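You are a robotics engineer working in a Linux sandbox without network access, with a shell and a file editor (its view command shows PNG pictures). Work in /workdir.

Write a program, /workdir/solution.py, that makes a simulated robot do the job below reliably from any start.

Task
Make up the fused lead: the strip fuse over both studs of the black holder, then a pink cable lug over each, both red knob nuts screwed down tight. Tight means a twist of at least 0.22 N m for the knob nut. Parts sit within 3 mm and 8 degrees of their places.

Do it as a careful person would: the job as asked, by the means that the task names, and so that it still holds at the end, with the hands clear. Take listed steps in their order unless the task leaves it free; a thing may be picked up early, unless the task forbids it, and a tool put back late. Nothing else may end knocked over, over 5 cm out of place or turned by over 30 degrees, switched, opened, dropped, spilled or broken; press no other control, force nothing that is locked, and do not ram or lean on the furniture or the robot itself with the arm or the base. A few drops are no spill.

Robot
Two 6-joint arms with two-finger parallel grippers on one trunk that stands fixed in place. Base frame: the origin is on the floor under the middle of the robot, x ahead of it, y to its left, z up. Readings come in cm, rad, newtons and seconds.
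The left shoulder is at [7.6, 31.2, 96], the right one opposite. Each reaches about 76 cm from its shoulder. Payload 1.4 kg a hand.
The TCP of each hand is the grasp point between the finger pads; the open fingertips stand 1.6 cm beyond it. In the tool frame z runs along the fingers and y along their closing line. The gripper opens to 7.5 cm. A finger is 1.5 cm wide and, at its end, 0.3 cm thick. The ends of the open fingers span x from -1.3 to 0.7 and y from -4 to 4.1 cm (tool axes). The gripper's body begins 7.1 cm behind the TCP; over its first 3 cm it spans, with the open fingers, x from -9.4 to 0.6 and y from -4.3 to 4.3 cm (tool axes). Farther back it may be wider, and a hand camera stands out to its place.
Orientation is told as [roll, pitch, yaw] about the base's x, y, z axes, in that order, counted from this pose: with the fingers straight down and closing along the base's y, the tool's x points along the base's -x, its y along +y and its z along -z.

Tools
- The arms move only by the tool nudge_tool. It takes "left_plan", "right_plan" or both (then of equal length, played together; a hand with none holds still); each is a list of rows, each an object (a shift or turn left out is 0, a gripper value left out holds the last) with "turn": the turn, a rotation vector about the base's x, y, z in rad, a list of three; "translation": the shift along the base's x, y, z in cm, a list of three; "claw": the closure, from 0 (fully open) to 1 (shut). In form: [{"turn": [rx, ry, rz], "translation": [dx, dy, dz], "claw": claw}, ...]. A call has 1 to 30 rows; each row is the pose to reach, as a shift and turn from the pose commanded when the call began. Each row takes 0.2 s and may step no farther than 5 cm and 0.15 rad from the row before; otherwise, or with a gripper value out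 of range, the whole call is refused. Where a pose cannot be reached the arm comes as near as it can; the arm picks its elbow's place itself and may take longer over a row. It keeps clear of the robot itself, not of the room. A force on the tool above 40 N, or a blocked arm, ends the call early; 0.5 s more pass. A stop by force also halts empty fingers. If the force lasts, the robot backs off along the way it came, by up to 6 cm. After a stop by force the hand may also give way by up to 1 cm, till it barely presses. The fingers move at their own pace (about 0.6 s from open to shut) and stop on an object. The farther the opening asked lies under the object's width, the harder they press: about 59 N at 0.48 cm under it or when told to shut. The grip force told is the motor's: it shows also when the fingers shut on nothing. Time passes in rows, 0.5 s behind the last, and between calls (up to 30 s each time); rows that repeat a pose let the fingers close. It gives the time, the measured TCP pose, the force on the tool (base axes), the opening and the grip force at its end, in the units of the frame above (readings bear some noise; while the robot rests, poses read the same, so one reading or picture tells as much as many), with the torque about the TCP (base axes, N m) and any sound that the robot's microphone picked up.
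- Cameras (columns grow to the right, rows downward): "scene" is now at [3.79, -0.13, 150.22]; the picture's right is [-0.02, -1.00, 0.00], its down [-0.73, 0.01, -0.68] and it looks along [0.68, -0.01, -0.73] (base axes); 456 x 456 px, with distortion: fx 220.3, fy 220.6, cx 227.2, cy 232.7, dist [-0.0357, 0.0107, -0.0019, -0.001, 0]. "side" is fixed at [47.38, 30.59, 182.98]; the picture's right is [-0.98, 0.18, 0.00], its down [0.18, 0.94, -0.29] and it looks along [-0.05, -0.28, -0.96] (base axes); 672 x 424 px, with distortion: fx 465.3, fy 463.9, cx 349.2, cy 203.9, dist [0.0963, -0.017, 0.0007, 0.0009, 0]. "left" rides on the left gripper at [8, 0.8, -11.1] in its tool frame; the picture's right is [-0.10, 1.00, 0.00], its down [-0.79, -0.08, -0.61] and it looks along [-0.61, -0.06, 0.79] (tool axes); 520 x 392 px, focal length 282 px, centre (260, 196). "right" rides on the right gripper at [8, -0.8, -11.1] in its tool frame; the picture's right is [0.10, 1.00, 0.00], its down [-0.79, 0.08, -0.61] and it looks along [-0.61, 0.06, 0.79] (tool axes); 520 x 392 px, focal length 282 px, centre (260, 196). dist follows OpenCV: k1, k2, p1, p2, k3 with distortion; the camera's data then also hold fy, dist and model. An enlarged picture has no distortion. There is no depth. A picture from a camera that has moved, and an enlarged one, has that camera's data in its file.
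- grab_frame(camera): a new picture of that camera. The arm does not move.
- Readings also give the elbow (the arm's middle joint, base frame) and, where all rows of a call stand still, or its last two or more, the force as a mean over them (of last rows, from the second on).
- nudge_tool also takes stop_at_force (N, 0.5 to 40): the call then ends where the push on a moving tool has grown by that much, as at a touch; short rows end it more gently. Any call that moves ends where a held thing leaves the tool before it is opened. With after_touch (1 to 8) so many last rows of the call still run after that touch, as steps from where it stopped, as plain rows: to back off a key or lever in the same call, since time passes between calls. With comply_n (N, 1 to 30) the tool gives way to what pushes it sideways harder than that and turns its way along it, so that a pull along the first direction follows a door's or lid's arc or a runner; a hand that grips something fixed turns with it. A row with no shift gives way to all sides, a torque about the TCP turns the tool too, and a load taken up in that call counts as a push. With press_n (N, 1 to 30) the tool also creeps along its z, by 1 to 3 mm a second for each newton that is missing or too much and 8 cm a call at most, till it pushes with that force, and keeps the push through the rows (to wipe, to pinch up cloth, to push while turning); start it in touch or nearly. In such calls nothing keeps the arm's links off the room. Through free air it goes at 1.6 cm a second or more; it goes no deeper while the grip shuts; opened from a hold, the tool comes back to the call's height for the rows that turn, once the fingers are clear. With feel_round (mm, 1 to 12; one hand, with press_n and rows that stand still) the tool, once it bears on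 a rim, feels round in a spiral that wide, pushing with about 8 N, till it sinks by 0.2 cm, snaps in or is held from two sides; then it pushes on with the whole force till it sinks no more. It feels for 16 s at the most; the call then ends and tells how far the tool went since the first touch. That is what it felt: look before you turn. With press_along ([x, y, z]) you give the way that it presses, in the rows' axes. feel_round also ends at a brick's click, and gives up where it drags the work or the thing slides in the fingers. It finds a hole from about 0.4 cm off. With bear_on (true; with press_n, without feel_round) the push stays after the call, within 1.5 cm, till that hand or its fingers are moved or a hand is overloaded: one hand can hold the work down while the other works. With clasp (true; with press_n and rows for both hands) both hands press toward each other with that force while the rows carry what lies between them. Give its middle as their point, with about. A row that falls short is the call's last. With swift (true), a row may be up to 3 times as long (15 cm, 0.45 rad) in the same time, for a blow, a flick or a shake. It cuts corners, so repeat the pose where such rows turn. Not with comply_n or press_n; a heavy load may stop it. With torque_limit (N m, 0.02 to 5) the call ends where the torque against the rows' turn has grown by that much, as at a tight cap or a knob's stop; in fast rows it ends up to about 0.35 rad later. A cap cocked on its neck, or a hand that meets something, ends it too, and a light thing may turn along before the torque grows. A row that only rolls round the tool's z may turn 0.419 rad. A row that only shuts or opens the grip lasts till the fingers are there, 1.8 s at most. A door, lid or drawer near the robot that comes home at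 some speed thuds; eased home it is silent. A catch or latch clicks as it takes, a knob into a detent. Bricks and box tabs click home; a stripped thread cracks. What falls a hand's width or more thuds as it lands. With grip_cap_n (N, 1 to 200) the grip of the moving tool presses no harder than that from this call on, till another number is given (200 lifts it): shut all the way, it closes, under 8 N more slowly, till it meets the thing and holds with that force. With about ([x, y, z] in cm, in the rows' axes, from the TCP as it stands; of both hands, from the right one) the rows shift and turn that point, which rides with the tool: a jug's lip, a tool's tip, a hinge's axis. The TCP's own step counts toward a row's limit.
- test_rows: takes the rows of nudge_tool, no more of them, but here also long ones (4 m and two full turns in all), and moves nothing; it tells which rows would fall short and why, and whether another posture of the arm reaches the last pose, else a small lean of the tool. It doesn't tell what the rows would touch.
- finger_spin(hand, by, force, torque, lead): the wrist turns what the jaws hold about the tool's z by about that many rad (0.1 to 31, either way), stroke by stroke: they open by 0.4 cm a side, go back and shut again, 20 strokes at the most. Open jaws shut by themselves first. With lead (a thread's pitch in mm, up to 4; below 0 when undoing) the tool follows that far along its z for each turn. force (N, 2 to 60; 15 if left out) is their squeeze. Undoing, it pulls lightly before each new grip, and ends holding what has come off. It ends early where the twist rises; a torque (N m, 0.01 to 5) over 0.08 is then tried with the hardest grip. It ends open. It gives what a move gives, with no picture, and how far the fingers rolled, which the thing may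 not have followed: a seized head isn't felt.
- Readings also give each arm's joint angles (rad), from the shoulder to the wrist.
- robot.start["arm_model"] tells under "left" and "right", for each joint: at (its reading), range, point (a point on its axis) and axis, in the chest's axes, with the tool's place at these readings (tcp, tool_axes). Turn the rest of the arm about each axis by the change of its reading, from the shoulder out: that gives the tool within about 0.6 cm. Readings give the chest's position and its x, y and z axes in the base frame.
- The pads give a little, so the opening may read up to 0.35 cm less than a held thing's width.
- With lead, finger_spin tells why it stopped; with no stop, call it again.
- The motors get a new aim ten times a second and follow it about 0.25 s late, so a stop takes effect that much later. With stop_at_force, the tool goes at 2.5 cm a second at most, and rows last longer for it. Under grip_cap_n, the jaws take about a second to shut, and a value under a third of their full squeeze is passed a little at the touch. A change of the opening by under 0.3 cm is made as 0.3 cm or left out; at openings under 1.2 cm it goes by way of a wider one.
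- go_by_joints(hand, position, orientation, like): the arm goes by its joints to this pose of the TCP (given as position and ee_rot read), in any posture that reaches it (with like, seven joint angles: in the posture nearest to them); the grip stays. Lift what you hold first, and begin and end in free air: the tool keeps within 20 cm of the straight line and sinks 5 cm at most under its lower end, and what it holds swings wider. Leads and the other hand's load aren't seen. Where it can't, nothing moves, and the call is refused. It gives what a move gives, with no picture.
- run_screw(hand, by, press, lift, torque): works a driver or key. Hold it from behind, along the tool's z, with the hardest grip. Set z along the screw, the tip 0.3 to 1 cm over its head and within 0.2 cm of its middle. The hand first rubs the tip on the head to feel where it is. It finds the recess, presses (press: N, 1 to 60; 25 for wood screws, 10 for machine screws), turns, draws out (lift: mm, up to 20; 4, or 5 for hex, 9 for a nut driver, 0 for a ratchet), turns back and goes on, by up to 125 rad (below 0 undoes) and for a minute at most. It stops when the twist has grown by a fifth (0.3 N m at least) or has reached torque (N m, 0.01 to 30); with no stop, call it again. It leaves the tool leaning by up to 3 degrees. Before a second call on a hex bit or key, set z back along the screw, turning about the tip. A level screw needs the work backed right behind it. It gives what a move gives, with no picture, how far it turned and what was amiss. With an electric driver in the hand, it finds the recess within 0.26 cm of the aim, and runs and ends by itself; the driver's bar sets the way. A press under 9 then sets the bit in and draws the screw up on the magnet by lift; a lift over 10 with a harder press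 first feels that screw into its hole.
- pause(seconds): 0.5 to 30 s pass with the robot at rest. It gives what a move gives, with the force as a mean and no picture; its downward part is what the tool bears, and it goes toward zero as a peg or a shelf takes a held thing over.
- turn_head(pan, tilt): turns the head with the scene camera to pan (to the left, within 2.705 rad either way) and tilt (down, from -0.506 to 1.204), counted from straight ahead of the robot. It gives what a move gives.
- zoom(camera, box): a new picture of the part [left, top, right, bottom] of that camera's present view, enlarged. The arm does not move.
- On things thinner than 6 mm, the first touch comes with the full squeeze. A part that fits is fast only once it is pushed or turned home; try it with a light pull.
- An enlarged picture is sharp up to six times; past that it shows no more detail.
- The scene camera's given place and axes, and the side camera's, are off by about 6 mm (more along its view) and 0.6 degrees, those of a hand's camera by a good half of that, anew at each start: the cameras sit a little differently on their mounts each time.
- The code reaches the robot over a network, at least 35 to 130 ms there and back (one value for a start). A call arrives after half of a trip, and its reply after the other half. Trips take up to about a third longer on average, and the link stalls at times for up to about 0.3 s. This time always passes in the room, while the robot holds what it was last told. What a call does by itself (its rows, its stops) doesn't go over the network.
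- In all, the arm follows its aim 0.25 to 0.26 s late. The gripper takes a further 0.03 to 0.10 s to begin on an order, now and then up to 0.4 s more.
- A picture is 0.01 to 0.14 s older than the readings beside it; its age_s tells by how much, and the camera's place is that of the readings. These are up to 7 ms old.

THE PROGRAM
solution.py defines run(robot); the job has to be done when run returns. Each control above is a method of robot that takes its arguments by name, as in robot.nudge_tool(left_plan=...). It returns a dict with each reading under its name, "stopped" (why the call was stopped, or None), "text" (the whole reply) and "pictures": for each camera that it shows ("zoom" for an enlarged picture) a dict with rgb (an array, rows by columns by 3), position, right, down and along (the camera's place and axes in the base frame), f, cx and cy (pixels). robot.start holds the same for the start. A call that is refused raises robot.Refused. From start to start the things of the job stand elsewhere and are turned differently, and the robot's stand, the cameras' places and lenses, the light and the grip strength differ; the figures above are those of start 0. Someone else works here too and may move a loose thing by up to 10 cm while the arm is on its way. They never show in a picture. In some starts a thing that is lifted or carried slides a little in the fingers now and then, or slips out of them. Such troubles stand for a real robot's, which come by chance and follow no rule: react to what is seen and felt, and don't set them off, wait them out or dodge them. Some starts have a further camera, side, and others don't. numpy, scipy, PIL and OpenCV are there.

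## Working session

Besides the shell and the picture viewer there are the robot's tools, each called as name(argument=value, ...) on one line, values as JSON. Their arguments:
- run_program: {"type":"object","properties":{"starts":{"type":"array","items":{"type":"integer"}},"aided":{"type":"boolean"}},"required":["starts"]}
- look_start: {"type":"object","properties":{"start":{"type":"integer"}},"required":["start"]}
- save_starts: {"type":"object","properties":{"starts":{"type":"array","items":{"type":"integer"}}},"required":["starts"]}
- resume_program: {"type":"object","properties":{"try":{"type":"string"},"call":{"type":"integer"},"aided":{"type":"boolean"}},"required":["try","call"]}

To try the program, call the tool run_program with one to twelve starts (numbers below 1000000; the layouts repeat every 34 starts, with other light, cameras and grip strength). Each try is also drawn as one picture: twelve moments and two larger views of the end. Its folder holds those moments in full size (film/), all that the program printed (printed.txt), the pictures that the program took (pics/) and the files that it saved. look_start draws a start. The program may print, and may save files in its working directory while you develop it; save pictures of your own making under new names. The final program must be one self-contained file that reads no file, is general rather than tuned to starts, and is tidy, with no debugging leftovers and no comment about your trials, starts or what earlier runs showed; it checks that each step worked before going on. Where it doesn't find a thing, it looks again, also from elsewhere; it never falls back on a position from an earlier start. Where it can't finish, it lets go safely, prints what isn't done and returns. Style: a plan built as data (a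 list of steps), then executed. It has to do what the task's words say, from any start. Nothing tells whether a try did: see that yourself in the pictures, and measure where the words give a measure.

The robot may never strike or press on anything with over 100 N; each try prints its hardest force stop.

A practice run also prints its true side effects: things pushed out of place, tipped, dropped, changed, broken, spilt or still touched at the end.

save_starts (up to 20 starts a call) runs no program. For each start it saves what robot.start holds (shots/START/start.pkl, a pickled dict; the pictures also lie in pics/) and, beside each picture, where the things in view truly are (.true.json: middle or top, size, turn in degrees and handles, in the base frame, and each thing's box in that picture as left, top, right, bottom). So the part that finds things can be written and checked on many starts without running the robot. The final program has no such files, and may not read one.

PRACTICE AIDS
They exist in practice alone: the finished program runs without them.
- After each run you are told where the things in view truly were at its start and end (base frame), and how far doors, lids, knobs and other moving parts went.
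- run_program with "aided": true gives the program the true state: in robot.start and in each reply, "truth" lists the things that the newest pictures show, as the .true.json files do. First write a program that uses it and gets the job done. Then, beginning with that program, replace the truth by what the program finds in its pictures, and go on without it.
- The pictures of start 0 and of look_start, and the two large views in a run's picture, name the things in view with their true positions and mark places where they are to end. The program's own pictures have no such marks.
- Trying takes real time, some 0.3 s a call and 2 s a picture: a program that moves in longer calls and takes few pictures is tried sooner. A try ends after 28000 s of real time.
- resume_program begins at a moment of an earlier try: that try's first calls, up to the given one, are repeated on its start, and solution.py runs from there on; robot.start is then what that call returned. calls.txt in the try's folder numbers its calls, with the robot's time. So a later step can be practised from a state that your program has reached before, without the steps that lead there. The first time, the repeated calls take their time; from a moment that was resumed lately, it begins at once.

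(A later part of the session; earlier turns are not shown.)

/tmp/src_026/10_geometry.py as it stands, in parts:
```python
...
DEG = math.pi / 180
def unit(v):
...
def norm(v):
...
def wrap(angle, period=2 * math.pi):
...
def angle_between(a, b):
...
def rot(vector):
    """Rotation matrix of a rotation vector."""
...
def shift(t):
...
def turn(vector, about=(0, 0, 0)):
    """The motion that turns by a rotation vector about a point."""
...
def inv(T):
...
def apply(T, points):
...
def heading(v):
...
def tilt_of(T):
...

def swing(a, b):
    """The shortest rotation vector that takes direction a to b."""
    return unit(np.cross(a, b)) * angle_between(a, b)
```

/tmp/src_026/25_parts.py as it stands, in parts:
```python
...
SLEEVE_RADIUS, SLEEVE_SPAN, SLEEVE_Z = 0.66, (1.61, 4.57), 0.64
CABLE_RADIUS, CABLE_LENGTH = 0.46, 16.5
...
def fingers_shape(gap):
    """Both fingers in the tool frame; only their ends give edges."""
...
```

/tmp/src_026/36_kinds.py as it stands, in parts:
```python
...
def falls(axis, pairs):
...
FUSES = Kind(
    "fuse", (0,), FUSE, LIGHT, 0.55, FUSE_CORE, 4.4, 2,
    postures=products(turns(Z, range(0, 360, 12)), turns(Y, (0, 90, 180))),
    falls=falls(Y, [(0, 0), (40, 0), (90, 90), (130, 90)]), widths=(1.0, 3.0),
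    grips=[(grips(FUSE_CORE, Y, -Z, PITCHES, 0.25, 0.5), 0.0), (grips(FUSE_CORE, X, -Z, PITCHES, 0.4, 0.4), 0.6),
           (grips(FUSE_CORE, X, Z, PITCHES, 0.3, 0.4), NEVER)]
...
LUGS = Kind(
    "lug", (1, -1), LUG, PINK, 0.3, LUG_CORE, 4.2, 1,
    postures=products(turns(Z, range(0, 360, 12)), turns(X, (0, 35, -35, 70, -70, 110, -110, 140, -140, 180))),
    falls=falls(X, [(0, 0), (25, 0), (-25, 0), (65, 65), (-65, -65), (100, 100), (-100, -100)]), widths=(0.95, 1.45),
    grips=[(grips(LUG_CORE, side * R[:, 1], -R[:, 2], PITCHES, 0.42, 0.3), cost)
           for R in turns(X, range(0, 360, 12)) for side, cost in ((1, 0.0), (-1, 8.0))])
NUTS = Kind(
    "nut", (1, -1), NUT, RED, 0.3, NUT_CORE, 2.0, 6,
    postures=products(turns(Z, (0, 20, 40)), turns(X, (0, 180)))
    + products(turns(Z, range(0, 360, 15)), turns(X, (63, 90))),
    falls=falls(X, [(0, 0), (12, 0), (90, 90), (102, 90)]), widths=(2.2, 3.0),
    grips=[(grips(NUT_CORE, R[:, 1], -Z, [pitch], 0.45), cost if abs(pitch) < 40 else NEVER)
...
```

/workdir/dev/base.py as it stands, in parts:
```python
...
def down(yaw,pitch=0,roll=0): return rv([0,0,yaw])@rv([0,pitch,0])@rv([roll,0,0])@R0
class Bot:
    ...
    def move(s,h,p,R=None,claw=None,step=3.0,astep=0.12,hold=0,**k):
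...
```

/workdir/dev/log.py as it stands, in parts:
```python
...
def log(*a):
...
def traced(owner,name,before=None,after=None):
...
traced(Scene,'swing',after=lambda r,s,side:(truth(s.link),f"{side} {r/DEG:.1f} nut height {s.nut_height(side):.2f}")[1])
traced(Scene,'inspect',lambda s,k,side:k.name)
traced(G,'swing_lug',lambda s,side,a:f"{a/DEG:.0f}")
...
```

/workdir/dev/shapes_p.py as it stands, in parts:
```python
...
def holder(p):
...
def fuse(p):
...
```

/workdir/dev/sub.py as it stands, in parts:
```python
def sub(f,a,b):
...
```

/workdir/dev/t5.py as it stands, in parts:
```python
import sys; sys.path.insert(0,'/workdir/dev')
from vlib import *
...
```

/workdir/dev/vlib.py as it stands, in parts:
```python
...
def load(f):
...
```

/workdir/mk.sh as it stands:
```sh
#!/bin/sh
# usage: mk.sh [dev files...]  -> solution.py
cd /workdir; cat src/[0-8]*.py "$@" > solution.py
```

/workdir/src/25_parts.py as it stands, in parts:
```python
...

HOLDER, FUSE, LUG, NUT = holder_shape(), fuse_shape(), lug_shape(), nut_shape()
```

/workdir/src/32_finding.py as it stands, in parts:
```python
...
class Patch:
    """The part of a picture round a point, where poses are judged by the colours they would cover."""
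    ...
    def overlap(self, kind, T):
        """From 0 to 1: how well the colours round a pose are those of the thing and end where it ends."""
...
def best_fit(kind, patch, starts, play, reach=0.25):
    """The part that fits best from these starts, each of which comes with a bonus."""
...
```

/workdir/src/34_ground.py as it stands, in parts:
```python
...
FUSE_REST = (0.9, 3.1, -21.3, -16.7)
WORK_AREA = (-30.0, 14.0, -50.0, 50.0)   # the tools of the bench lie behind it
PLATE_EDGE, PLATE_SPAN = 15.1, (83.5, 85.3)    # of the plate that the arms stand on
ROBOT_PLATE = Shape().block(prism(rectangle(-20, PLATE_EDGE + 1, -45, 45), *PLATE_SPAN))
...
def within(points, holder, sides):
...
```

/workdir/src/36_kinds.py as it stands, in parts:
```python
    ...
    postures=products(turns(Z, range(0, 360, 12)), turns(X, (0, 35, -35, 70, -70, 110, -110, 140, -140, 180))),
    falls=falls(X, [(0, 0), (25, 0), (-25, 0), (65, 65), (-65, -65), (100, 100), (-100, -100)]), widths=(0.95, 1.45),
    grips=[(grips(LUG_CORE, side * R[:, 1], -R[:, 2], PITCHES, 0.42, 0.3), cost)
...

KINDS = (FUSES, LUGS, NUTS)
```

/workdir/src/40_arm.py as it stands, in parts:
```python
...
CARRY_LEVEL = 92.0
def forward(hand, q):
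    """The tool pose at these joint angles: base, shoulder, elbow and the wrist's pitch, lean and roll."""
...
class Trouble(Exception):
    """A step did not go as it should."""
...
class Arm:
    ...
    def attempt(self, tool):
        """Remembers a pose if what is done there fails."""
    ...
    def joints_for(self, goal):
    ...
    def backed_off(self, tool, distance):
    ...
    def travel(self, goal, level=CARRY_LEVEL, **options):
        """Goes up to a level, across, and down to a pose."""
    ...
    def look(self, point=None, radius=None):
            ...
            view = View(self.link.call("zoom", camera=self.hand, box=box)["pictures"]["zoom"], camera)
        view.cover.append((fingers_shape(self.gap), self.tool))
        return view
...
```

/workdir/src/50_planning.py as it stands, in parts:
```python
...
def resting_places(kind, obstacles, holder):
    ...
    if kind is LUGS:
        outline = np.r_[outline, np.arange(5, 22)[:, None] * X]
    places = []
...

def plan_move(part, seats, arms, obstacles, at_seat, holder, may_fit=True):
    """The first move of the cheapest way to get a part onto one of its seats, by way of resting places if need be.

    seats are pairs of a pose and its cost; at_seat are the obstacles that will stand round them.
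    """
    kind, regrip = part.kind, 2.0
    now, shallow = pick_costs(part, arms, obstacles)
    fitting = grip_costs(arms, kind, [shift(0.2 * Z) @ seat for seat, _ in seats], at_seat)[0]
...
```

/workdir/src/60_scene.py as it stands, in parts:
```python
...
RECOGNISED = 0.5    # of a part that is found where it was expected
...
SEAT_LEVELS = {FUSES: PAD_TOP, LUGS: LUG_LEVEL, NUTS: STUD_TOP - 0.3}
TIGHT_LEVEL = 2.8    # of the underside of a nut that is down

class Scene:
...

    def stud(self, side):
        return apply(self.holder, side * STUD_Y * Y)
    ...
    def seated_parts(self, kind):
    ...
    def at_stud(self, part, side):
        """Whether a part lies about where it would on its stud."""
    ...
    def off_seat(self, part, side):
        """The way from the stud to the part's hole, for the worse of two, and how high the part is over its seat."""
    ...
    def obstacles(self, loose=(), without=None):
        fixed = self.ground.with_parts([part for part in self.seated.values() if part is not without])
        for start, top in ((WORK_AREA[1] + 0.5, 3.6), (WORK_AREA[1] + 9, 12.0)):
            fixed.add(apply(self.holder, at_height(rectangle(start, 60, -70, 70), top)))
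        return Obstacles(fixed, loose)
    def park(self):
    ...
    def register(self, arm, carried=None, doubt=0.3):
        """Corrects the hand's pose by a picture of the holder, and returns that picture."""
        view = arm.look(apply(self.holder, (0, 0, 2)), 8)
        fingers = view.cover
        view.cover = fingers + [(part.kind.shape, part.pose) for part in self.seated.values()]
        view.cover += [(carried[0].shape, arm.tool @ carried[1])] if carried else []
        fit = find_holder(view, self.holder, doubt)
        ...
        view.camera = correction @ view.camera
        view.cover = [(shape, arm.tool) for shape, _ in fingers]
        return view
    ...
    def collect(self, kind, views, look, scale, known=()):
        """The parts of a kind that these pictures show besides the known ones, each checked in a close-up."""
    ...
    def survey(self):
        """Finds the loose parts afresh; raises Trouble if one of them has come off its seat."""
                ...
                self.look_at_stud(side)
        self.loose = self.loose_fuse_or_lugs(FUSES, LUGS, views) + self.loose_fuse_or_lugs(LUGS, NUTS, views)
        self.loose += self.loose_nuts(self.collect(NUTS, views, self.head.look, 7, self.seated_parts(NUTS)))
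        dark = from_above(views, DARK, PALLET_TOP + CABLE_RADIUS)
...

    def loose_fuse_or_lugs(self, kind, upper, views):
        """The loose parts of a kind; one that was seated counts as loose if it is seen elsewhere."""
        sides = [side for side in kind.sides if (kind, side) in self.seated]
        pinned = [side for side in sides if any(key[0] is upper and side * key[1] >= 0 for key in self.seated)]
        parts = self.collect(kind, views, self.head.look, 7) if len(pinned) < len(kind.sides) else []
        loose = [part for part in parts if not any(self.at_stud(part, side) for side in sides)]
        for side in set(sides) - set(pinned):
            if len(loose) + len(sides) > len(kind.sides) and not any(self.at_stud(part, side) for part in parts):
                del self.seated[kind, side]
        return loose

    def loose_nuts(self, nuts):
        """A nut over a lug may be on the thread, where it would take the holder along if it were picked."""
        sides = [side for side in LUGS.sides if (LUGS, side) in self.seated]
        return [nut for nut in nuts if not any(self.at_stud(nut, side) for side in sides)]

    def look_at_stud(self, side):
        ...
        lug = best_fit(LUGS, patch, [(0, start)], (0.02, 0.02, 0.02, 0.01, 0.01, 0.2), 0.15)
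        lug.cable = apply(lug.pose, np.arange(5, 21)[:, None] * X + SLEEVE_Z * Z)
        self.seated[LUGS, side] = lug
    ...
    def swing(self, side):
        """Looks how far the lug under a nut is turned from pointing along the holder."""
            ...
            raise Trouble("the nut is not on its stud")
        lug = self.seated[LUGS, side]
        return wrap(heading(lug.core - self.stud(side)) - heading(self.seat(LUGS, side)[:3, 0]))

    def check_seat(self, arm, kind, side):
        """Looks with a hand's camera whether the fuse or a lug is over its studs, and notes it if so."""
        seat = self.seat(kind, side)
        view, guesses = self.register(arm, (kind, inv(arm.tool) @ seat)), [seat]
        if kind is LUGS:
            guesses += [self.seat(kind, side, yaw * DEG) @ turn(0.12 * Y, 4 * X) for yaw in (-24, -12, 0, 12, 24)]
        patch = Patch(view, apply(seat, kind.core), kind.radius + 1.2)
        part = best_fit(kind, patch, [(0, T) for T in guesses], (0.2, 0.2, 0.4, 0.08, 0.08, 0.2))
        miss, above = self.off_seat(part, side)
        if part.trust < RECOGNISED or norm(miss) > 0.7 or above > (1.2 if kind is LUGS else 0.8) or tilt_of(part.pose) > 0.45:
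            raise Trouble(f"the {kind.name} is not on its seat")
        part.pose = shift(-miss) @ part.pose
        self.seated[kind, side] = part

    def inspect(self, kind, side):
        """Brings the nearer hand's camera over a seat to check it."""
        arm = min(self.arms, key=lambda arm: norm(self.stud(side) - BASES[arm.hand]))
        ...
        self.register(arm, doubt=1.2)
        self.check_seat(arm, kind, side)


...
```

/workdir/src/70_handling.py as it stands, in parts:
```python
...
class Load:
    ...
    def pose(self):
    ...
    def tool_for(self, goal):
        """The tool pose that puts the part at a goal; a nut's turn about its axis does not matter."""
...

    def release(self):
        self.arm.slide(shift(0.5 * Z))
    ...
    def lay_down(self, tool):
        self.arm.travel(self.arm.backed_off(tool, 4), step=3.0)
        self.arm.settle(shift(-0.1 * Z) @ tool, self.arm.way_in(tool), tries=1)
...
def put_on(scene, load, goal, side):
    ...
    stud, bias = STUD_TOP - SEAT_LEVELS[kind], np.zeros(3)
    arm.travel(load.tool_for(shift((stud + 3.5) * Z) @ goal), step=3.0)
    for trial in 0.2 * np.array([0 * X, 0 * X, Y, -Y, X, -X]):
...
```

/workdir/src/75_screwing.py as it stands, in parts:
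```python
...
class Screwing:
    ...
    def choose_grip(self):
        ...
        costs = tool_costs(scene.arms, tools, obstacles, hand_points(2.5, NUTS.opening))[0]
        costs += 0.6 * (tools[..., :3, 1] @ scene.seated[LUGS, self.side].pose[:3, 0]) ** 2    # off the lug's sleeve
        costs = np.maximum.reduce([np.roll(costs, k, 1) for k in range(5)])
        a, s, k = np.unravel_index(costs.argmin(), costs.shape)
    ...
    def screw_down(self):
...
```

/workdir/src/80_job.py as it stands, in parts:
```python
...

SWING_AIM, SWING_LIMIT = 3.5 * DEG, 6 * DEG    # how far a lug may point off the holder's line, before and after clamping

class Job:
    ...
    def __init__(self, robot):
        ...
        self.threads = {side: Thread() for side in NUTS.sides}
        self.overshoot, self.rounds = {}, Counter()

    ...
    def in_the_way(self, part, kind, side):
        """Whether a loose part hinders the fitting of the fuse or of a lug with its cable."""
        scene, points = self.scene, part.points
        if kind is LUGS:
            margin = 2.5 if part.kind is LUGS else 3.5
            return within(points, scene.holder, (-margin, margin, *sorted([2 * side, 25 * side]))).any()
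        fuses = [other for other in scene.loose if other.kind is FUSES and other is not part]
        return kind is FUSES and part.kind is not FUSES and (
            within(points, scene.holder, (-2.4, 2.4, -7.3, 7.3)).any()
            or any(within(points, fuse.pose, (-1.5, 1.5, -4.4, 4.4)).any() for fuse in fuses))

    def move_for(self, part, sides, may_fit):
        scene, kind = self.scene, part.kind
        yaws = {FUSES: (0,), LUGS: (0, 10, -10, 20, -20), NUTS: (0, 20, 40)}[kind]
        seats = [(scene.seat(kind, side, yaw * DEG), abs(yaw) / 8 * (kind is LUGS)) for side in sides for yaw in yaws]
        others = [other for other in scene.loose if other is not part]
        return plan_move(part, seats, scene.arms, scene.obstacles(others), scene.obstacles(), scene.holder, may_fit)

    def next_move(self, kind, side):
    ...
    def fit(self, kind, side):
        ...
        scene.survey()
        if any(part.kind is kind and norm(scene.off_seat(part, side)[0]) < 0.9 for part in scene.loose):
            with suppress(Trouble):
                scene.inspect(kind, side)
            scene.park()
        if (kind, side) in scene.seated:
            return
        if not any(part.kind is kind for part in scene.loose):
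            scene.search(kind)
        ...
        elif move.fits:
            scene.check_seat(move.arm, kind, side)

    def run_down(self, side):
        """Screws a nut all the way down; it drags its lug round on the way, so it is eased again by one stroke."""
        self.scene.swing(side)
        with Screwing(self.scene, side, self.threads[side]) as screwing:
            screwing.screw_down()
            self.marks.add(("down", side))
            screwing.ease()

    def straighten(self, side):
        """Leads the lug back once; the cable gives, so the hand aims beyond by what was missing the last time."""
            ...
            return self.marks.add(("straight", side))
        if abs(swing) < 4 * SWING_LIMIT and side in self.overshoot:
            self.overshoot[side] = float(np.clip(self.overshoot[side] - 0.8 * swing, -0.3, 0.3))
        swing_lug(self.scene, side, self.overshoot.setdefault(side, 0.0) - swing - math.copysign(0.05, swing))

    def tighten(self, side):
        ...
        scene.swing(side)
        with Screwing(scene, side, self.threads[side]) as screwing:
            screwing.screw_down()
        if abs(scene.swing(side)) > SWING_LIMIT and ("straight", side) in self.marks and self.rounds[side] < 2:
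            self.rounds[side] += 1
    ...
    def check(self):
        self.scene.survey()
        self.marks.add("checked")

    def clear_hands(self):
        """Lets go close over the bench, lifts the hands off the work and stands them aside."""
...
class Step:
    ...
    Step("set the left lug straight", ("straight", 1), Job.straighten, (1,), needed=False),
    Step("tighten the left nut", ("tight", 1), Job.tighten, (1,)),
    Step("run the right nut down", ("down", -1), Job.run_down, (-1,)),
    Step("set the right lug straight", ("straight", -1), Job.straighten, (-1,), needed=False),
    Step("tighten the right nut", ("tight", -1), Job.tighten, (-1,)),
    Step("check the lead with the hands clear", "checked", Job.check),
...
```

View /tmp/m.png

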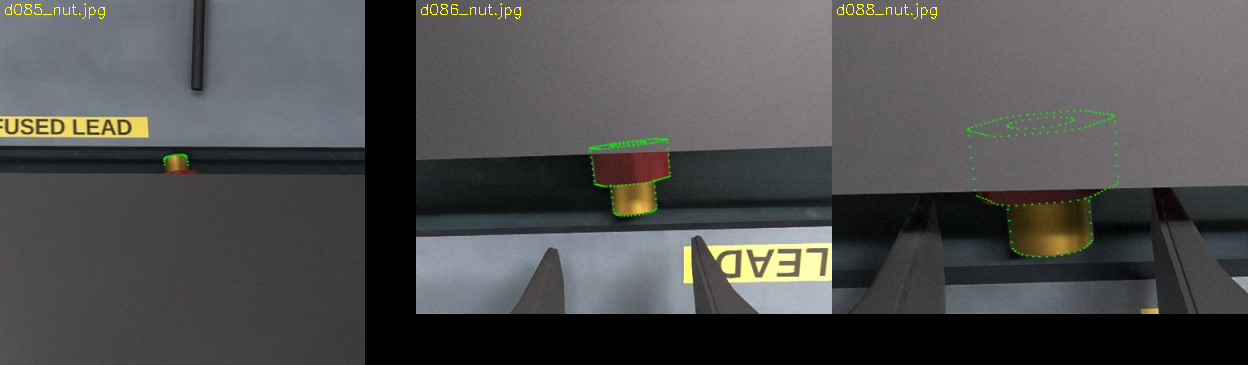

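```bash
cd /workdir && rm -rf /tmp/src_027 && cp -r src /tmp/src_027
cat dev/sub.py; cat > /tmp/p.py <<'E'
import sys; sys.path.insert(0,'/workdir/dev')
from sub import sub
# kinds
sub('src/36_kinds.py','''falls=falls(X, [(0, 0), (25, 0), (-25, 0), (65, 65), (-65, -65), (100, 100), (-100, -100)]), widths=(0.95, 1.45),''',
'''falls=falls(X, [(0, 0)] + [(s * a, s * b) for a, b in ((20, 0), (38, 0), (80, 110), (110, 110)) for s in (1, -1)]),
    widths=(0.95, 1.45),''')
sub('src/36_kinds.py','''

KINDS = (FUSES, LUGS, NUTS)
''','''
''')
sub('src/10_geometry.py','''def swing(a, b):
    """The shortest rotation vector that takes direction a to b."""
    return unit(np.cross(a, b)) * angle_between(a, b)


''','')
sub('src/25_parts.py','''HOLDER, FUSE, LUG, NUT =''','''STRAIGHT_CABLE = (SLEEVE_SPAN[1] + np.arange(CABLE_LENGTH))[:, None] * X + SLEEVE_Z * Z
HOLDER, FUSE, LUG, NUT =''')
sub('src/50_planning.py','np.r_[outline, np.arange(5, 22)[:, None] * X]','np.r_[outline, STRAIGHT_CABLE]')
sub('src/60_scene.py','apply(lug.pose, np.arange(5, 21)[:, None] * X + SLEEVE_Z * Z)','apply(lug.pose, STRAIGHT_CABLE)')
# plate as cover
sub('src/40_arm.py','''view.cover.append((fingers_shape(self.gap), self.tool))''','''view.cover += [(fingers_shape(self.gap), self.tool), (ROBOT_PLATE, shift(self.offset))]''')
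sub('src/60_scene.py','''        fingers = view.cover
        view.cover = fingers + [(part.kind.shape, part.pose) for part in self.seated.values()]
''','''        fingers = fingers_shape(arm.gap)
        view.cover = [(fingers, arm.tool)] + [(part.kind.shape, part.pose) for part in self.seated.values()]
''')
sub('src/60_scene.py','''view.cover = [(shape, arm.tool) for shape, _ in fingers]''','''view.cover = [(fingers, arm.tool)]''')
# carry
sub('src/70_handling.py','''    def release(self):''','''    def carry(self, tool):
        """Travels to a tool pose, so high that a cable stays off the work where the hand tips it down on the way."""
        arm, end = self.arm, apply(self.held, STRAIGHT_CABLE[-1] if self.kind is LUGS else self.kind.core)
        dip = -min(forward(arm.hand, q)[2, :3] @ end for q in np.linspace(*arm.joints_for(np.array([arm.aimed, tool])), 9))
        arm.travel(tool, CARRY_LEVEL + max(0.0, dip - 2), step=3.0)

    def release(self):''')
sub('src/70_handling.py','self.arm.travel(self.arm.backed_off(tool, 4), step=3.0)','self.carry(self.arm.backed_off(tool, 4))')
sub('src/70_handling.py','arm.travel(load.tool_for(shift((stud + 3.5) * Z) @ goal), step=3.0)','load.carry(load.tool_for(shift((stud + 3.5) * Z) @ goal))')
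E
python3 /tmp/p.py; cat dev/t5.py; cat dev/t4.py | head -40
```

```text
def sub(f,a,b):
    f='/workdir/'+f; s=open(f).read(); assert s.count(a)==1,(f,a[:60],s.count(a)); open(f,'w').write(s.replace(a,b))
import sys; sys.path.insert(0,'/workdir/dev')
from vlib import *
names={'strip fuse':FUSES,'crimped ring lug':LUGS,'knob nut':NUTS}
class Rb: start=pickle.load(open('/workdir/shots/0/start.pkl','rb'))
def desc(m):
    if not m: return 'NONE'
    def d(T): q=m.arm.joints_for(T); return f"lean{angle_between(T[:3,2],-Z)/DEG:.0f}/side{math.asin(T[2,1])/DEG:.0f}/{'cam' if T[2,0]<0 else 'body'}/room{room(q):.2f}"
    return f"{m.arm.hand} {d(m.part.pose@m.grip)} -> {'FIT' if m.fits else apply(m.goal,m.part.kind.core)[:2].round()} tilt{tilt_of(m.goal)/DEG:.0f} {d(m.goal@m.grip)} c{m.cost:.1f}"
if __name__=='__main__':
  for d in sorted(glob.glob('/workdir/runs/020_start*'),key=lambda s:int(s.split('start')[1])):
    D=pickle.load(open(d+'/survey.pkl','rb')); s=d.split('start')[1]
    if len(sys.argv)>1 and s not in sys.argv[1:]: continue
    job=Job(Rb); sc=job.scene; halves=[mkview(p) for p in D['halves']]
    t,p=[z for z in D['zooms'] if z[0]['name']=='strip fuse holder'][0]
    H=fit_shape(HOLDER,holder_guesses(halves)[0],[mkview(p)],.6,(1,1,.01,.001,.001,.1)).pose; sc.holder=H; sc.ground=fixture(H)
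    for a in sc.arms: a.offset=np.r_[H[:2,3]-t['centre'][:2],0]
    dark=from_above(halves,DARK,80)
    for t,p in D['zooms']:
        if t['name'] in names:
            part=sc.close_up(names[t['name']],lambda *a:mkview(p),np.array(t['centre']))
            if part.trust<.6: part=Part(NUTS,pose(rot(-math.pi/2*Z)@rot(math.pi/2*X),np.array(t['centre'])+(1.2,0,0)+sc.arms[0].offset),1,np.zeros(3))
            if part.kind is LUGS: part.cable=trace_cable(part.pose,dark,sc.ground)
            sc.loose.append(part)
    print('==',s,H[:2,3].round())
    for args in [p.arguments for p in PLAN[1:6]]:
        for i in range(6):
            t0=time.time(); m,_=job.next_move(*args); p=m.part
            if not m.fits or m.cost>2: print(' ',args[0].name,args[1],'|',p.kind.name,p.core[:2].round(),f"t{tilt_of(p.pose)/DEG:.0f}",desc(m),f"{time.time()-t0:.1f}s")
            p.pose=m.goal
            if tilt_of(m.goal)<.8: p.pose=shift(-(m.goal[2,3]-79.4)*Z*(not m.fits))@turn(swing(m.goal[:3,2],Z),m.goal[:3,3])@m.goal
            if p.kind is LUGS: p.cable=apply(p.pose,np.arange(5,22)[:,None]*X+.5*Z); p.cable[:,2]=np.maximum(79.9,p.cable[:,2]-np.arange(17)*.25)
            if m.fits: sc.loose=[q for q in sc.loose if q is not p]; sc.seated[args]=p; break
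    for side in (1,-1):
        s=Screwing(sc,side,Thread()); print('  screw',side,s.arm.hand,f"lean{angle_between(s.tool[:3,2],-Z)/DEG:.0f}")
import sys; sys.path.insert(0,'/workdir/dev')
from vlib import *
ims=[];lab=[];tops=[]
names={'strip fuse':FUSES,'crimped ring lug':LUGS,'knob nut':NUTS}
for d in sorted(glob.glob('/workdir/runs/020_start*'),key=lambda s:int(s.split('start')[1])):
    D=pickle.load(open(d+'/survey.pkl','rb')); s=d.split('start')[1]
    halves=[mkview(p) for p in D['halves']]
    t0=time.time(); G=holder_guesses(halves); t,p=[z for z in D['zooms'] if z[0]['name']=='strip fuse holder'][0]
    f=fit_shape(HOLDER,G[0],[mkview(p)],.6,(1,1,.01,.001,.001,.1)); H=f.pose
    print(s,'holder',G[0][:2,3]-t['centre'][:2],H[:2,3]-t['centre'][:2],round(heading(H[:,0])/DEG,1),round(f.match,2),round(time.time()-t0,1))
    g=fixture(H); dark=from_above(halves,DARK,80); top=cv2.cvtColor((255-dark*255).astype(np.uint8),cv2.COLOR_GRAY2BGR)
    for k in KINDS:
        o=[]
        for v in halves:
            v.cover=[(ROBOT_PLATE,np.eye(4))]
            for px in spots(k,v,7):
                P=v.on_level(px,80.5)
                if within(P,H,WORK_AREA): o.append(f"({P[0]:.0f},{P[1]:.0f}){identify(k,v,px,g,finalists=2).trust:.2f}")
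        print("   ",k.name,*[x for x in o if float(x[-4:])>.5],len(o))
    for t,p in D['zooms']:
        if t['name'] not in names: continue
        k=names[t['name']]; v=mkview(p); v.cover=[(ROBOT_PLATE,np.eye(4))]; c=v.project(np.array(t['centre']))
        sp=spots(k,v,v.scale(np.array(t['centre'])))
        if not len(sp): print('   none',t); continue
        t0=time.time(); part=identify(k,v,min(sp,key=lambda q:norm(q-c)),g)
        if abs(tilt_of(part.pose)/DEG-t['tilt'])>6 or part.trust<.7: print('      ',k.name,t['tilt'],round(tilt_of(part.pose)/DEG),round(part.trust,2),round(time.time()-t0,2))
        if k is LUGS:
            for r,cc in zip(*Grid.index(trace_cable(part.pose,dark,g))): cv2.circle(top,(int(cc),int(r)),1,(0,0,255),-1)
        c=c.astype(int).clip(80,376); ims.append(draw(v,[(k.shape,part.pose)])[c[1]-80:c[1]+80,c[0]-80:c[0]+80].copy()); lab.append(f"{s} {part.trust:.2f}")
    tops.append(top[50:290,100:460][::-1,::-1].copy())
mont(ims,'/tmp/m.png',10,1,lab); mont(tops,'/tmp/m2.png',4,1)
```

```bash
cd /workdir && cat > /tmp/p.py <<'E'
import sys; sys.path.insert(0,'/workdir/dev')
from sub import sub
sub('src/60_scene.py','''    def stud(self, side):''','''    def yaw_of(self, lug, side):
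        """How far a lug is turned from pointing along the holder."""
        return wrap(heading(lug[:3, 0]) - heading(self.seat(LUGS, side)[:3, 0]))

    def stud(self, side):''')
sub('src/60_scene.py','''        lug = self.seated[LUGS, side]
        return wrap(heading(lug.core - self.stud(side)) - heading(self.seat(LUGS, side)[:3, 0]))
''','''        return self.yaw_of(self.seated[LUGS, side].pose, side)
''')
sub('src/60_scene.py','''    def check_seat(self, arm, kind, side):
        """Looks with a hand's camera whether the fuse or a lug is over its studs, and notes it if so."""
        seat = self.seat(kind, side)
        view, guesses = self.register(arm, (kind, inv(arm.tool) @ seat)), [seat]
        if kind is LUGS:
            guesses += [self.seat(kind, side, yaw * DEG) @ turn(0.12 * Y, 4 * X) for yaw in (-24, -12, 0, 12, 24)]
        patch = Patch(view, apply(seat, kind.core), kind.radius + 1.2)
        part = best_fit(kind, patch, [(0, T) for T in guesses], (0.2, 0.2, 0.4, 0.08, 0.08, 0.2))
        miss, above = self.off_seat(part, side)
        if part.trust < RECOGNISED or norm(miss) > 0.7 or above > (1.2 if kind is LUGS else 0.8) or tilt_of(part.pose) > 0.45:
            raise Trouble(f"the {kind.name} is not on its seat")
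''','''    def check_seat(self, arm, kind, side, last_seen):
        """Looks with a hand's camera whether the fuse or a lug is over its studs, and notes it if so."""
        seat = self.seat(kind, side, self.yaw_of(last_seen, side) if kind is LUGS else 0.0)
        view, guesses = self.register(arm, (kind, inv(arm.tool) @ seat)), [seat]
        patch = Patch(view, apply(seat, kind.core), kind.radius + 1.2)
        if kind is LUGS:    # the cable's weight tips it up
            guesses = [seat @ pose(rot(yaw * DEG * Z) @ rot(pitch * DEG * Y) @ rot(roll * DEG * X), lift * Z)
                       for yaw, (pitch, lift), roll in itertools.product(range(-24, 25, 8), LUG_TIPS, (-18, 0, 18))]
        starts = [(0, T) for T in sorted(guesses, key=lambda T: -patch.overlap(kind, T))[:6]]
        part = best_fit(kind, patch, starts, (0.2, 0.2, 0.4, 0.1, 0.1, 0.2))
        miss, above = self.off_seat(part, side)
        if part.trust < RECOGNISED or norm(miss) > 0.7 or above > (1.1 if kind is LUGS else 0.8) or tilt_of(part.pose) > 0.6:
            raise Trouble(f"the {kind.name} is not on its seat")
''')
sub('src/60_scene.py','''TIGHT_LEVEL = 2.8 ''','''LUG_TIPS = ((8, 0.1), (8, 0.6), (18, 0.3), (18, 0.8), (20, 1.4), (28, 2.0))    # degrees, and the ring's lift
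TIGHT_LEVEL = 2.8 ''')
sub('src/60_scene.py','''    def inspect(self, kind, side):
        """Brings the nearer hand's camera over a seat to check it."""''','''    def inspect(self, part, side):
        """Brings the nearer hand's camera over a part that may be on its seat."""''')
sub('src/60_scene.py','''        self.check_seat(arm, kind, side)
''','''        self.check_seat(arm, part.kind, side, part.pose)
''')
# lugs are looked for even under nuts
sub('src/60_scene.py','''        self.loose = self.loose_fuse_or_lugs(FUSES, LUGS, views) + self.loose_fuse_or_lugs(LUGS, NUTS, views)
''','''        self.loose = [] if self.seated_parts(LUGS) else self.loose_fuse_or_lugs(FUSES, views)
        self.loose += self.loose_fuse_or_lugs(LUGS, views)
''')
sub('src/60_scene.py','''    def loose_fuse_or_lugs(self, kind, upper, views):
        """The loose parts of a kind; one that was seated counts as loose if it is seen elsewhere."""
        sides = [side for side in kind.sides if (kind, side) in self.seated]
        pinned = [side for side in sides if any(key[0] is upper and side * key[1] >= 0 for key in self.seated)]
        parts = self.collect(kind, views, self.head.look, 7) if len(pinned) < len(kind.sides) else []
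        loose = [part for part in parts if not any(self.at_stud(part, side) for side in sides)]
        for side in set(sides) - set(pinned):
            if len(loose) + len(sides) > len(kind.sides) and not any(self.at_stud(part, side) for part in parts):
                del self.seated[kind, side]
        return loose
''','''    def loose_fuse_or_lugs(self, kind, views):
        """The loose parts of a kind; if there are too many, the seated one that shows least has left its seat."""
        sides = [side for side in kind.sides if (kind, side) in self.seated]
        parts = self.collect(kind, views, self.head.look, 7)
        loose = [part for part in parts if not any(self.at_stud(part, side) for side in sides)]
        sides.sort(key=lambda side: any(self.at_stud(part, side) for part in parts) + self.seated[kind, side].trust)
        for side in sides[:max(0, len(loose) + len(sides) - len(kind.sides))]:
            del self.seated[kind, side]
        return loose
''')
sub('src/60_scene.py','''        sides = [side for side in LUGS.sides if (LUGS, side) in self.seated]
        return [nut''','''        sides = [side for side in LUGS.sides if {(LUGS, side), (NUTS, side)} & set(self.seated)]
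        return [nut''')
sub('src/60_scene.py','''        for start, top in ((WORK_AREA[1] + 0.5, 3.6), (WORK_AREA[1] + 9, 12.0)):
            fixed.add''','''        farthest = max([apply(inv(self.holder), part.core)[0] for part in self.loose], default=0.0)
        for start, top in ((max(BENCH_TOOLS, farthest + 3), 3.6), (max(BENCH_TOOLS + 9, farthest + 7), 12.0)):
            fixed.add''')
sub('src/34_ground.py','''WORK_AREA = (-30.0, 14.0, -50.0, 50.0)   # the tools of the bench lie behind it
''','''WORK_AREA = (-30.0, 20.0, -50.0, 50.0)
BENCH_TOOLS = 14.5                       # from how far behind the holder other things lie about
''')
sub('src/75_screwing.py','''        costs += 0.6 * (tools[..., :3, 1] @ scene.seated[LUGS, self.side].pose[:3, 0]) ** 2    # off the lug's sleeve
''','''        if (LUGS, self.side) in scene.seated:    # the fingers keep off its sleeve
            costs += 0.6 * (tools[..., :3, 1] @ scene.seated[LUGS, self.side].pose[:3, 0]) ** 2
''')
# job
sub('src/80_job.py','''        """Whether a loose part hinders the fitting of the fuse or of a lug with its cable."""
        scene, points = self.scene, part.points
        if kind is LUGS:
            margin = 2.5 if part.kind is LUGS else 3.5
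            return within(points, scene.holder, (-margin, margin, *sorted([2 * side, 25 * side]))).any()
        fuses = [other for other in scene.loose if other.kind is FUSES and other is not part]
        return kind is FUSES and part.kind is not FUSES and (
            within(points, scene.holder, (-2.4, 2.4, -7.3, 7.3)).any()
            or any(within(points, fuse.pose, (-1.5, 1.5, -4.4, 4.4)).any() for fuse in fuses))

    def move_for(self, part, sides, may_fit):
        scene, kind = self.scene, part.kind
        yaws = {FUSES: (0,), LUGS: (0, 10, -10, 20, -20), NUTS: (0, 20, 40)}[kind]
        seats = [(scene.seat(kind, side, yaw * DEG), abs(yaw) / 8 * (kind is LUGS)) for side in sides for yaw in yaws]
        others = [other for other in scene.loose if other is not part]
        return plan_move(part, seats, scene.arms, scene.obstacles(others), scene.obstacles(), scene.holder, may_fit)
''','''        """Whether a loose part lies where the fuse or a lug has to go, or on the fuse."""
        scene, points = self.scene, part.points
        if kind is LUGS:
            return within(points, scene.holder, (-2.4, 2.4, *sorted([side, 7.3 * side]))).any()
        fuses = [other for other in scene.loose if other.kind is FUSES]
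        return kind is FUSES and part.kind is not FUSES and (
            within(points, scene.holder, (-2.4, 2.4, -7.3, 7.3)).any()
            or any(within(points, fuse.pose, (-1.5, 1.5, -4.4, 4.4)).any() for fuse in fuses))

    def cable_cost(self, seat, others):
        """A cost for what the cable of a lug on this seat would come to lie on."""
        end = apply(seat, STRAIGHT_CABLE[-1])
        return (sum(5.0 for part in others if within(part.points, seat, (1, 23, -2.5, 2.5)).any())
                + max(0.0, PLATE_EDGE + 5 - end[0]) + 0.4 * max(0.0, apply(inv(self.scene.holder), end)[0] - 16))

    def move_for(self, part, sides, may_fit):
        scene, kind = self.scene, part.kind
        others = [other for other in scene.loose if other is not part]
        seats = [(scene.seat(kind, side, yaw * DEG), cost) for side in sides for yaw, cost in SEAT_YAWS[kind].items()]
        seats = [(seat, cost + (self.cable_cost(seat, others) if kind is LUGS else 0.0)) for seat, cost in seats]
        return plan_move(part, seats, scene.arms, scene.obstacles(others), scene.obstacles(), scene.holder,
                         may_fit, 2.0 + self.regrips[kind])
''')
sub('src/80_job.py','''SWING_AIM, SWING''','''# How a part may be turned when it is put on, with costs. A lug goes on askew: along the holder it would
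# rock on the holder's end, and its cable could lift the ring off the stud.
SEAT_YAWS = {FUSES: {0: 0.0}, NUTS: {0: 0.0, 20: 0.0, 40: 0.0},
             LUGS: {-80: 0.3, -65: 0.1, -50: 0.0, -30: 2.0, 0: 3.5, 30: 2.3, 50: 0.3, 65: 0.4, 80: 0.6}}
SWING_AIM, SWING''')
sub('src/80_job.py','self.overshoot, self.rounds = {}, Counter()','self.overshoot, self.rounds, self.regrips = {}, Counter(), Counter()')
sub('src/80_job.py','''        if any(part.kind is kind and norm(scene.off_seat(part, side)[0]) < 0.9 for part in scene.loose):
            with suppress(Trouble):
                scene.inspect(kind, side)
            scene.park()
        if (kind, side) in scene.seated:
            return
''','''        if kind is LUGS and (NUTS, side) in scene.seated:
            return self.unscrew(side)
        for part in scene.loose:
            if part.kind is kind is not NUTS and norm(scene.off_seat(part, side)[0]) < 0.9:
                with suppress(Trouble):
                    scene.inspect(part, side)
                scene.park()
        if (kind, side) in scene.seated:
            return
''')
sub('src/80_job.py','''            scene.check_seat(move.arm, kind, side)
''','''            with move.arm.attempt(move.goal @ move.grip):
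                scene.check_seat(move.arm, kind, side, move.goal)
        else:
            self.regrips[move.part.kind] += 1

    def unscrew(self, side):
        """Frees a nut that has no lug under it; it is then moved aside like any loose part."""
        with Screwing(self.scene, side, self.threads[side]) as screwing:
            screwing.ease(int(self.threads[side].strokes) + 4)
        del self.scene.seated[NUTS, side]
''')
sub('src/80_job.py','''        self.scene.swing(side)
        with Screwing(self.scene, side, self.threads[side]) as screwing:
            screwing.screw_down()
            self.marks''','''        self.scene.survey()
        with Screwing(self.scene, side, self.threads[side]) as screwing:
            screwing.screw_down()
            self.marks''')
sub('src/80_job.py','''        if abs(swing) < 4 * SWING_LIMIT and side in self.overshoot:
            self.overshoot[side] = float(np.clip(self.overshoot[side] - 0.8 * swing, -0.3, 0.3))
''','''        if side in self.overshoot and abs(swing) < 4 * SWING_LIMIT:
            self.overshoot[side] = float(np.clip(self.overshoot[side] - 0.8 * swing, -0.3, 0.3))
        elif side in self.overshoot:    # the sleeve needs more play to get over the holder's end
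            self.ease(side)
''')
sub('src/80_job.py','''    def straighten(self, side):''','''    def ease(self, side):
        with Screwing(self.scene, side, self.threads[side]) as screwing:
            screwing.ease()

    def straighten(self, side):''')
sub('src/80_job.py','''            with Screwing(scene, side, self.threads[side]) as screwing:
                screwing.ease()
        elif''','''            self.ease(side)
        elif''')
sub('src/80_job.py','''    Step("tighten the left nut", ("tight", 1), Job.tighten, (1,)),
''','')
sub('src/80_job.py','''    Step("tighten the right nut"''','''    Step("tighten the left nut", ("tight", 1), Job.tighten, (1,)),
    Step("tighten the right nut"''')
sub('src/50_planning.py','holder, may_fit=True):','holder, may_fit, regrip):')
sub('src/50_planning.py','''    seats are pairs of a pose and its cost; at_seat are the obstacles that will stand round them.
    """
    kind, regrip = part.kind, 2.0
''','''    seats are pairs of a pose and its cost; at_seat are the obstacles that will stand round them;
    regrip is the cost of one more putting down.
    """
    kind = part.kind
''')
sub('dev/log.py',"traced(Scene,'inspect',lambda s,k,side:k.name)","traced(Scene,'inspect',lambda s,k,side:k.kind.name)")
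sub('dev/t5.py',"if __name__==","def swing(a,b): return unit(np.cross(a, b)) * angle_between(a, b)\nif __name__==")
sub('dev/t5.py',"if not m.fits or m.cost>2:","if not m.fits or m.cost>2 or p.kind is LUGS:")
sub('dev/t5.py',"{'FIT' if m.fits else","{'FIT y%.0f'%(heading(m.goal[:3,0])/DEG) if m.fits else")
sub('dev/t4.py',"for k in KINDS","for k in (FUSES,LUGS,NUTS)")
E
python3 /tmp/p.py && ./mk.sh && python3 dev/names.py; python3 dev/t5.py 2>&1 | cut -c1-175
```

```text
unused globals: ['run']
unused methods: []
long lines: 0 of 2002
== 68 [53. -3.]
  lug 1 | lug [39. -9.] t1 left lean22/side-12/cam/room0.34 -> FIT y39 tilt0 lean23/side-12/cam/room0.48 c1.9 0.3s
  lug -1 | lug [49. 19.] t1 left lean1/side-1/cam/room0.47 -> [45. 13.] tilt0 lean0/side0/body/room0.62 c3.7 0.3s
  lug -1 | lug [45. 13.] t0 left lean16/side12/body/room0.56 -> FIT y-156 tilt0 lean16/side12/body/room0.16 c1.5 0.0s
  nut -1 | nut [61. 32.] t178 left lean44/side2/cam/room0.55 -> [39.  6.] tilt102 lean33/side0/body/room0.64 c8.8 0.3s
  nut -1 | nut [39.  6.] t102 right lean48/side0/cam/room0.96 -> [39. -6.] tilt12 lean42/side0/body/room0.44 c5.0 0.4s
  screw 1 right lean28
  screw -1 right lean20
== 69 [43. -8.]
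  lug 1 | lug [40. 14.] t2 left lean12/side-12/body/room0.53 -> FIT y40 tilt0 lean12/side-12/cam/room0.64 c0.8 0.1s
  lug -1 | lug [47.  5.] t3 left lean9/side9/body/room0.46 -> FIT y-140 tilt0 lean12/side12/body/room0.47 c0.8 0.0s
  nut 1 | nut [52. 19.] t88 left lean12/side5/cam/room0.66 -> [35. 12.] tilt90 lean9/side-0/cam/room0.57 c6.7 1.3s
  nut 1 | nut [35. 12.] t90 left lean36/side-0/body/room0.60 -> [35. -4.] tilt0 lean54/side-0/cam/room0.73 c4.0 1.3s
  nut -1 | nut [22. -8.] t90 right lean16/side16/body/room0.68 -> [ 35. -12.] tilt90 lean0/side0/body/room0.73 c6.9 0.6s
  nut -1 | nut [ 35. -12.] t90 left lean54/side0/cam/room0.68 -> [35.  4.] tilt0 lean36/side-0/body/room0.68 c4.0 0.6s
  screw 1 right lean8
  screw -1 right lean4
== 70 [54. -5.]
  lug 1 | lug [42. 14.] t2 left lean17/side-12/cam/room0.98 -> FIT y40 tilt0 lean16/side-12/cam/room0.25 c1.3 0.1s
  lug -1 | lug [ 39. -13.] t5 right lean14/side13/body/room0.28 -> FIT y-60 tilt0 lean12/side12/cam/room0.59 c3.2 0.3s
  nut -1 | nut [ 64. -14.] t89 right lean38/side-5/cam/room0.69 -> [40. -5.] tilt90 lean36/side-0/cam/room1.01 c8.4 0.3s
  nut -1 | nut [40. -5.] t90 left lean45/side0/cam/room0.93 -> [40. -5.] tilt0 lean45/side0/body/room0.62 c4.3 0.3s
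  screw 1 right lean28
  screw -1 right lean20
== 71 [53. -3.]
  lug 1 | lug [ 44. -20.] t2 right lean10/side-10/body/room0.61 -> FIT y140 tilt0 lean12/side-12/body/room0.31 c1.1 0.1s
  lug -1 | lug [47. 15.] t1 left lean11/side11/body/room0.40 -> FIT y-155 tilt0 lean12/side12/body/room0.12 c1.5 0.0s
  nut -1 | nut [32.  3.] t89 right lean26/side2/body/room0.09 -> [39.  4.] tilt12 lean51/side-0/cam/room0.91 c5.0 0.4s
  screw 1 left lean28
  screw -1 right lean20
== 73 [42. -8.]
  lug 1 | lug [34. -5.] t4 right lean12/side3/cam/room0.79 -> FIT y40 tilt0 lean10/side0/cam/room0.56 c0.4 0.4s
  lug -1 | lug [ 23. -15.] t36 right lean3/side0/body/room0.49 -> [ 34. -20.] tilt38 lean2/side2/body/room0.78 c3.8 0.5s
  lug -1 | lug [ 33. -20.] t0 right lean0/side-0/cam/room0.86 -> FIT y-40 tilt0 lean0/side0/body/room0.50 c0.6 0.0s
  screw 1 right lean8
  screw -1 right lean4
== 74 [38. -8.]
  fuse 0 | lug [ 22. -13.] t6 right lean6/side-1/body/room0.82 -> [ 30. -20.] tilt0 lean0/side0/body/room0.78 c2.6 0.6s
  lug 1 | lug [44.  3.] t1 right lean11/side1/cam/room0.37 -> FIT y39 tilt0 lean10/side-0/cam/room0.70 c0.4 0.1s
  lug -1 | lug [ 30. -20.] t0 right lean0/side0/body/room0.78 -> FIT y-41 tilt0 lean0/side0/cam/room0.63 c0.5 0.0s
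  screw 1 right lean4
  screw -1 right lean4
== 78 [38. -3.]
  lug 1 | lug [29. -4.] t4 right lean4/side-1/body/room0.69 -> FIT y139 tilt0 lean0/side-0/body/room0.53 c0.6 0.1s
  lug -1 | lug [43. 11.] t3 right lean14/side-9/cam/room0.34 -> FIT y-41 tilt0 lean16/side-12/cam/room0.32 c1.5 0.0s
  nut -1 | nut [ 17. -11.] t90 right lean27/side0/body/room0.66 -> [ 30. -19.] tilt90 lean27/side0/body/room0.76 c7.4 0.6s
  nut -1 | nut [ 30. -19.] t90 left lean45/side0/cam/room1.32 -> [30. 21.] tilt0 lean45/side-0/body/room0.67 c4.0 0.6s
  screw 1 left lean8
  screw -1 left lean12
== 80 [38. -8.]
  lug 1 | lug [ 34. -31.] t1 right lean9/side1/cam/room0.82 -> FIT y40 tilt0 lean10/side-0/cam/room0.70 c0.3 0.5s
  lug -1 | lug [27.  0.] t68 left lean44/side-44/cam/room0.83 -> FIT y-140 tilt0 lean24/side24/body/room0.68 c3.9 0.5s
  screw 1 right lean4
  screw -1 right lean4
== 82 [38. -3.]
  lug 1 | lug [20. -4.] t1 right lean15/side13/cam/room0.84 -> FIT y10 tilt0 lean16/side12/cam/room0.78 c3.1 0.9s
  lug -1 | lug [48. 22.] t122 left lean3/side2/cam/room0.70 -> [30.  9.] tilt110 lean10/side-10/body/room0.61 c11.5 0.5s
  lug -1 | lug [30.  9.] t110 left lean26/side-26/body/room0.41 -> [30.  9.] tilt38 lean46/side46/body/room0.74 c8.1 0.5s
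  lug -1 | lug [30.  9.] t0 right lean0/side0/cam/room0.47 -> FIT y-40 tilt0 lean0/side0/cam/room0.58 c0.6 0.0s
  screw 1 right lean8
  screw -1 right lean4
== 84 [54.  2.]
  fuse 0 | lug [37.  2.] t1 left lean1/side1/cam/room0.55 -> [46. 10.] tilt0 lean0/side-0/body/room0.54 c3.2 0.3s
  fuse 0 | fuse [ 56. -17.] t2 right lean32/side-2/cam/room1.20 -> FIT y-0 tilt0 lean30/side0/cam/room0.57 c2.3 0.0s
  lug 1 | lug [46. 10.] t0 left lean16/side-12/cam/room0.32 -> FIT y40 tilt0 lean16/side-12/cam/room0.54 c1.2 0.1s
  lug -1 | lug [49. 25.] t1 left lean11/side-1/body/room0.18 -> FIT y-155 tilt0 lean10/side0/body/room0.11 c1.1 0.0s
  screw 1 right lean36
  screw -1 right lean24
== 100 [43. -3.]
  lug 1 | lug [42. 13.] t2 left lean8/side0/cam/room0.74 -> FIT y41 tilt0 lean10/side-0/cam/room0.41 c0.4 0.1s
  lug -1 | lug [32. -7.] t4 right lean4/side4/cam/room0.70 -> FIT y-39 tilt0 lean0/side0/cam/room0.43 c0.6 0.0s
  nut 1 | nut [49. 29.] t65 left lean38/side-2/body/room0.51 -> FIT y81 tilt0 lean27/side0/cam/room0.95 c2.3 0.6s
  nut -1 | nut [40. 32.] t178 left lean44/side1/cam/room0.32 -> [35. 13.] tilt102 lean33/side0/body/room0.65 c8.6 0.6s
  nut -1 | nut [35. 13.] t102 left lean39/side0/body/room0.63 -> [ 35. -19.] tilt12 lean51/side-0/cam/room1.33 c4.9 0.6s
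  screw 1 right lean12
  screw -1 right lean0
== 101 [37. -3.]
  lug 1 | lug [30. 22.] t2 left lean2/side-2/body/room0.86 -> FIT y40 tilt0 lean0/side-0/cam/room0.48 c0.3 0.5s
  lug -1 | lug [47. -9.] t135 left lean18/side15/cam/room0.42 -> [29. 13.] tilt110 lean14/side-10/cam/room0.62 c11.1 0.5s
  lug -1 | lug [29. 13.] t110 left lean28/side-26/body/room0.39 -> [29.  5.] tilt38 lean47/side46/body/room0.42 c7.6 0.5s
  lug -1 | lug [29.  5.] t0 right lean0/side0/cam/room0.59 -> FIT y-40 tilt0 lean0/side0/cam/room0.57 c0.6 0.0s
  screw 1 right lean8
  screw -1 right lean4
```

```bash
cd /workdir && ./mk.sh dev/log.py
```

```text
(no output)
```

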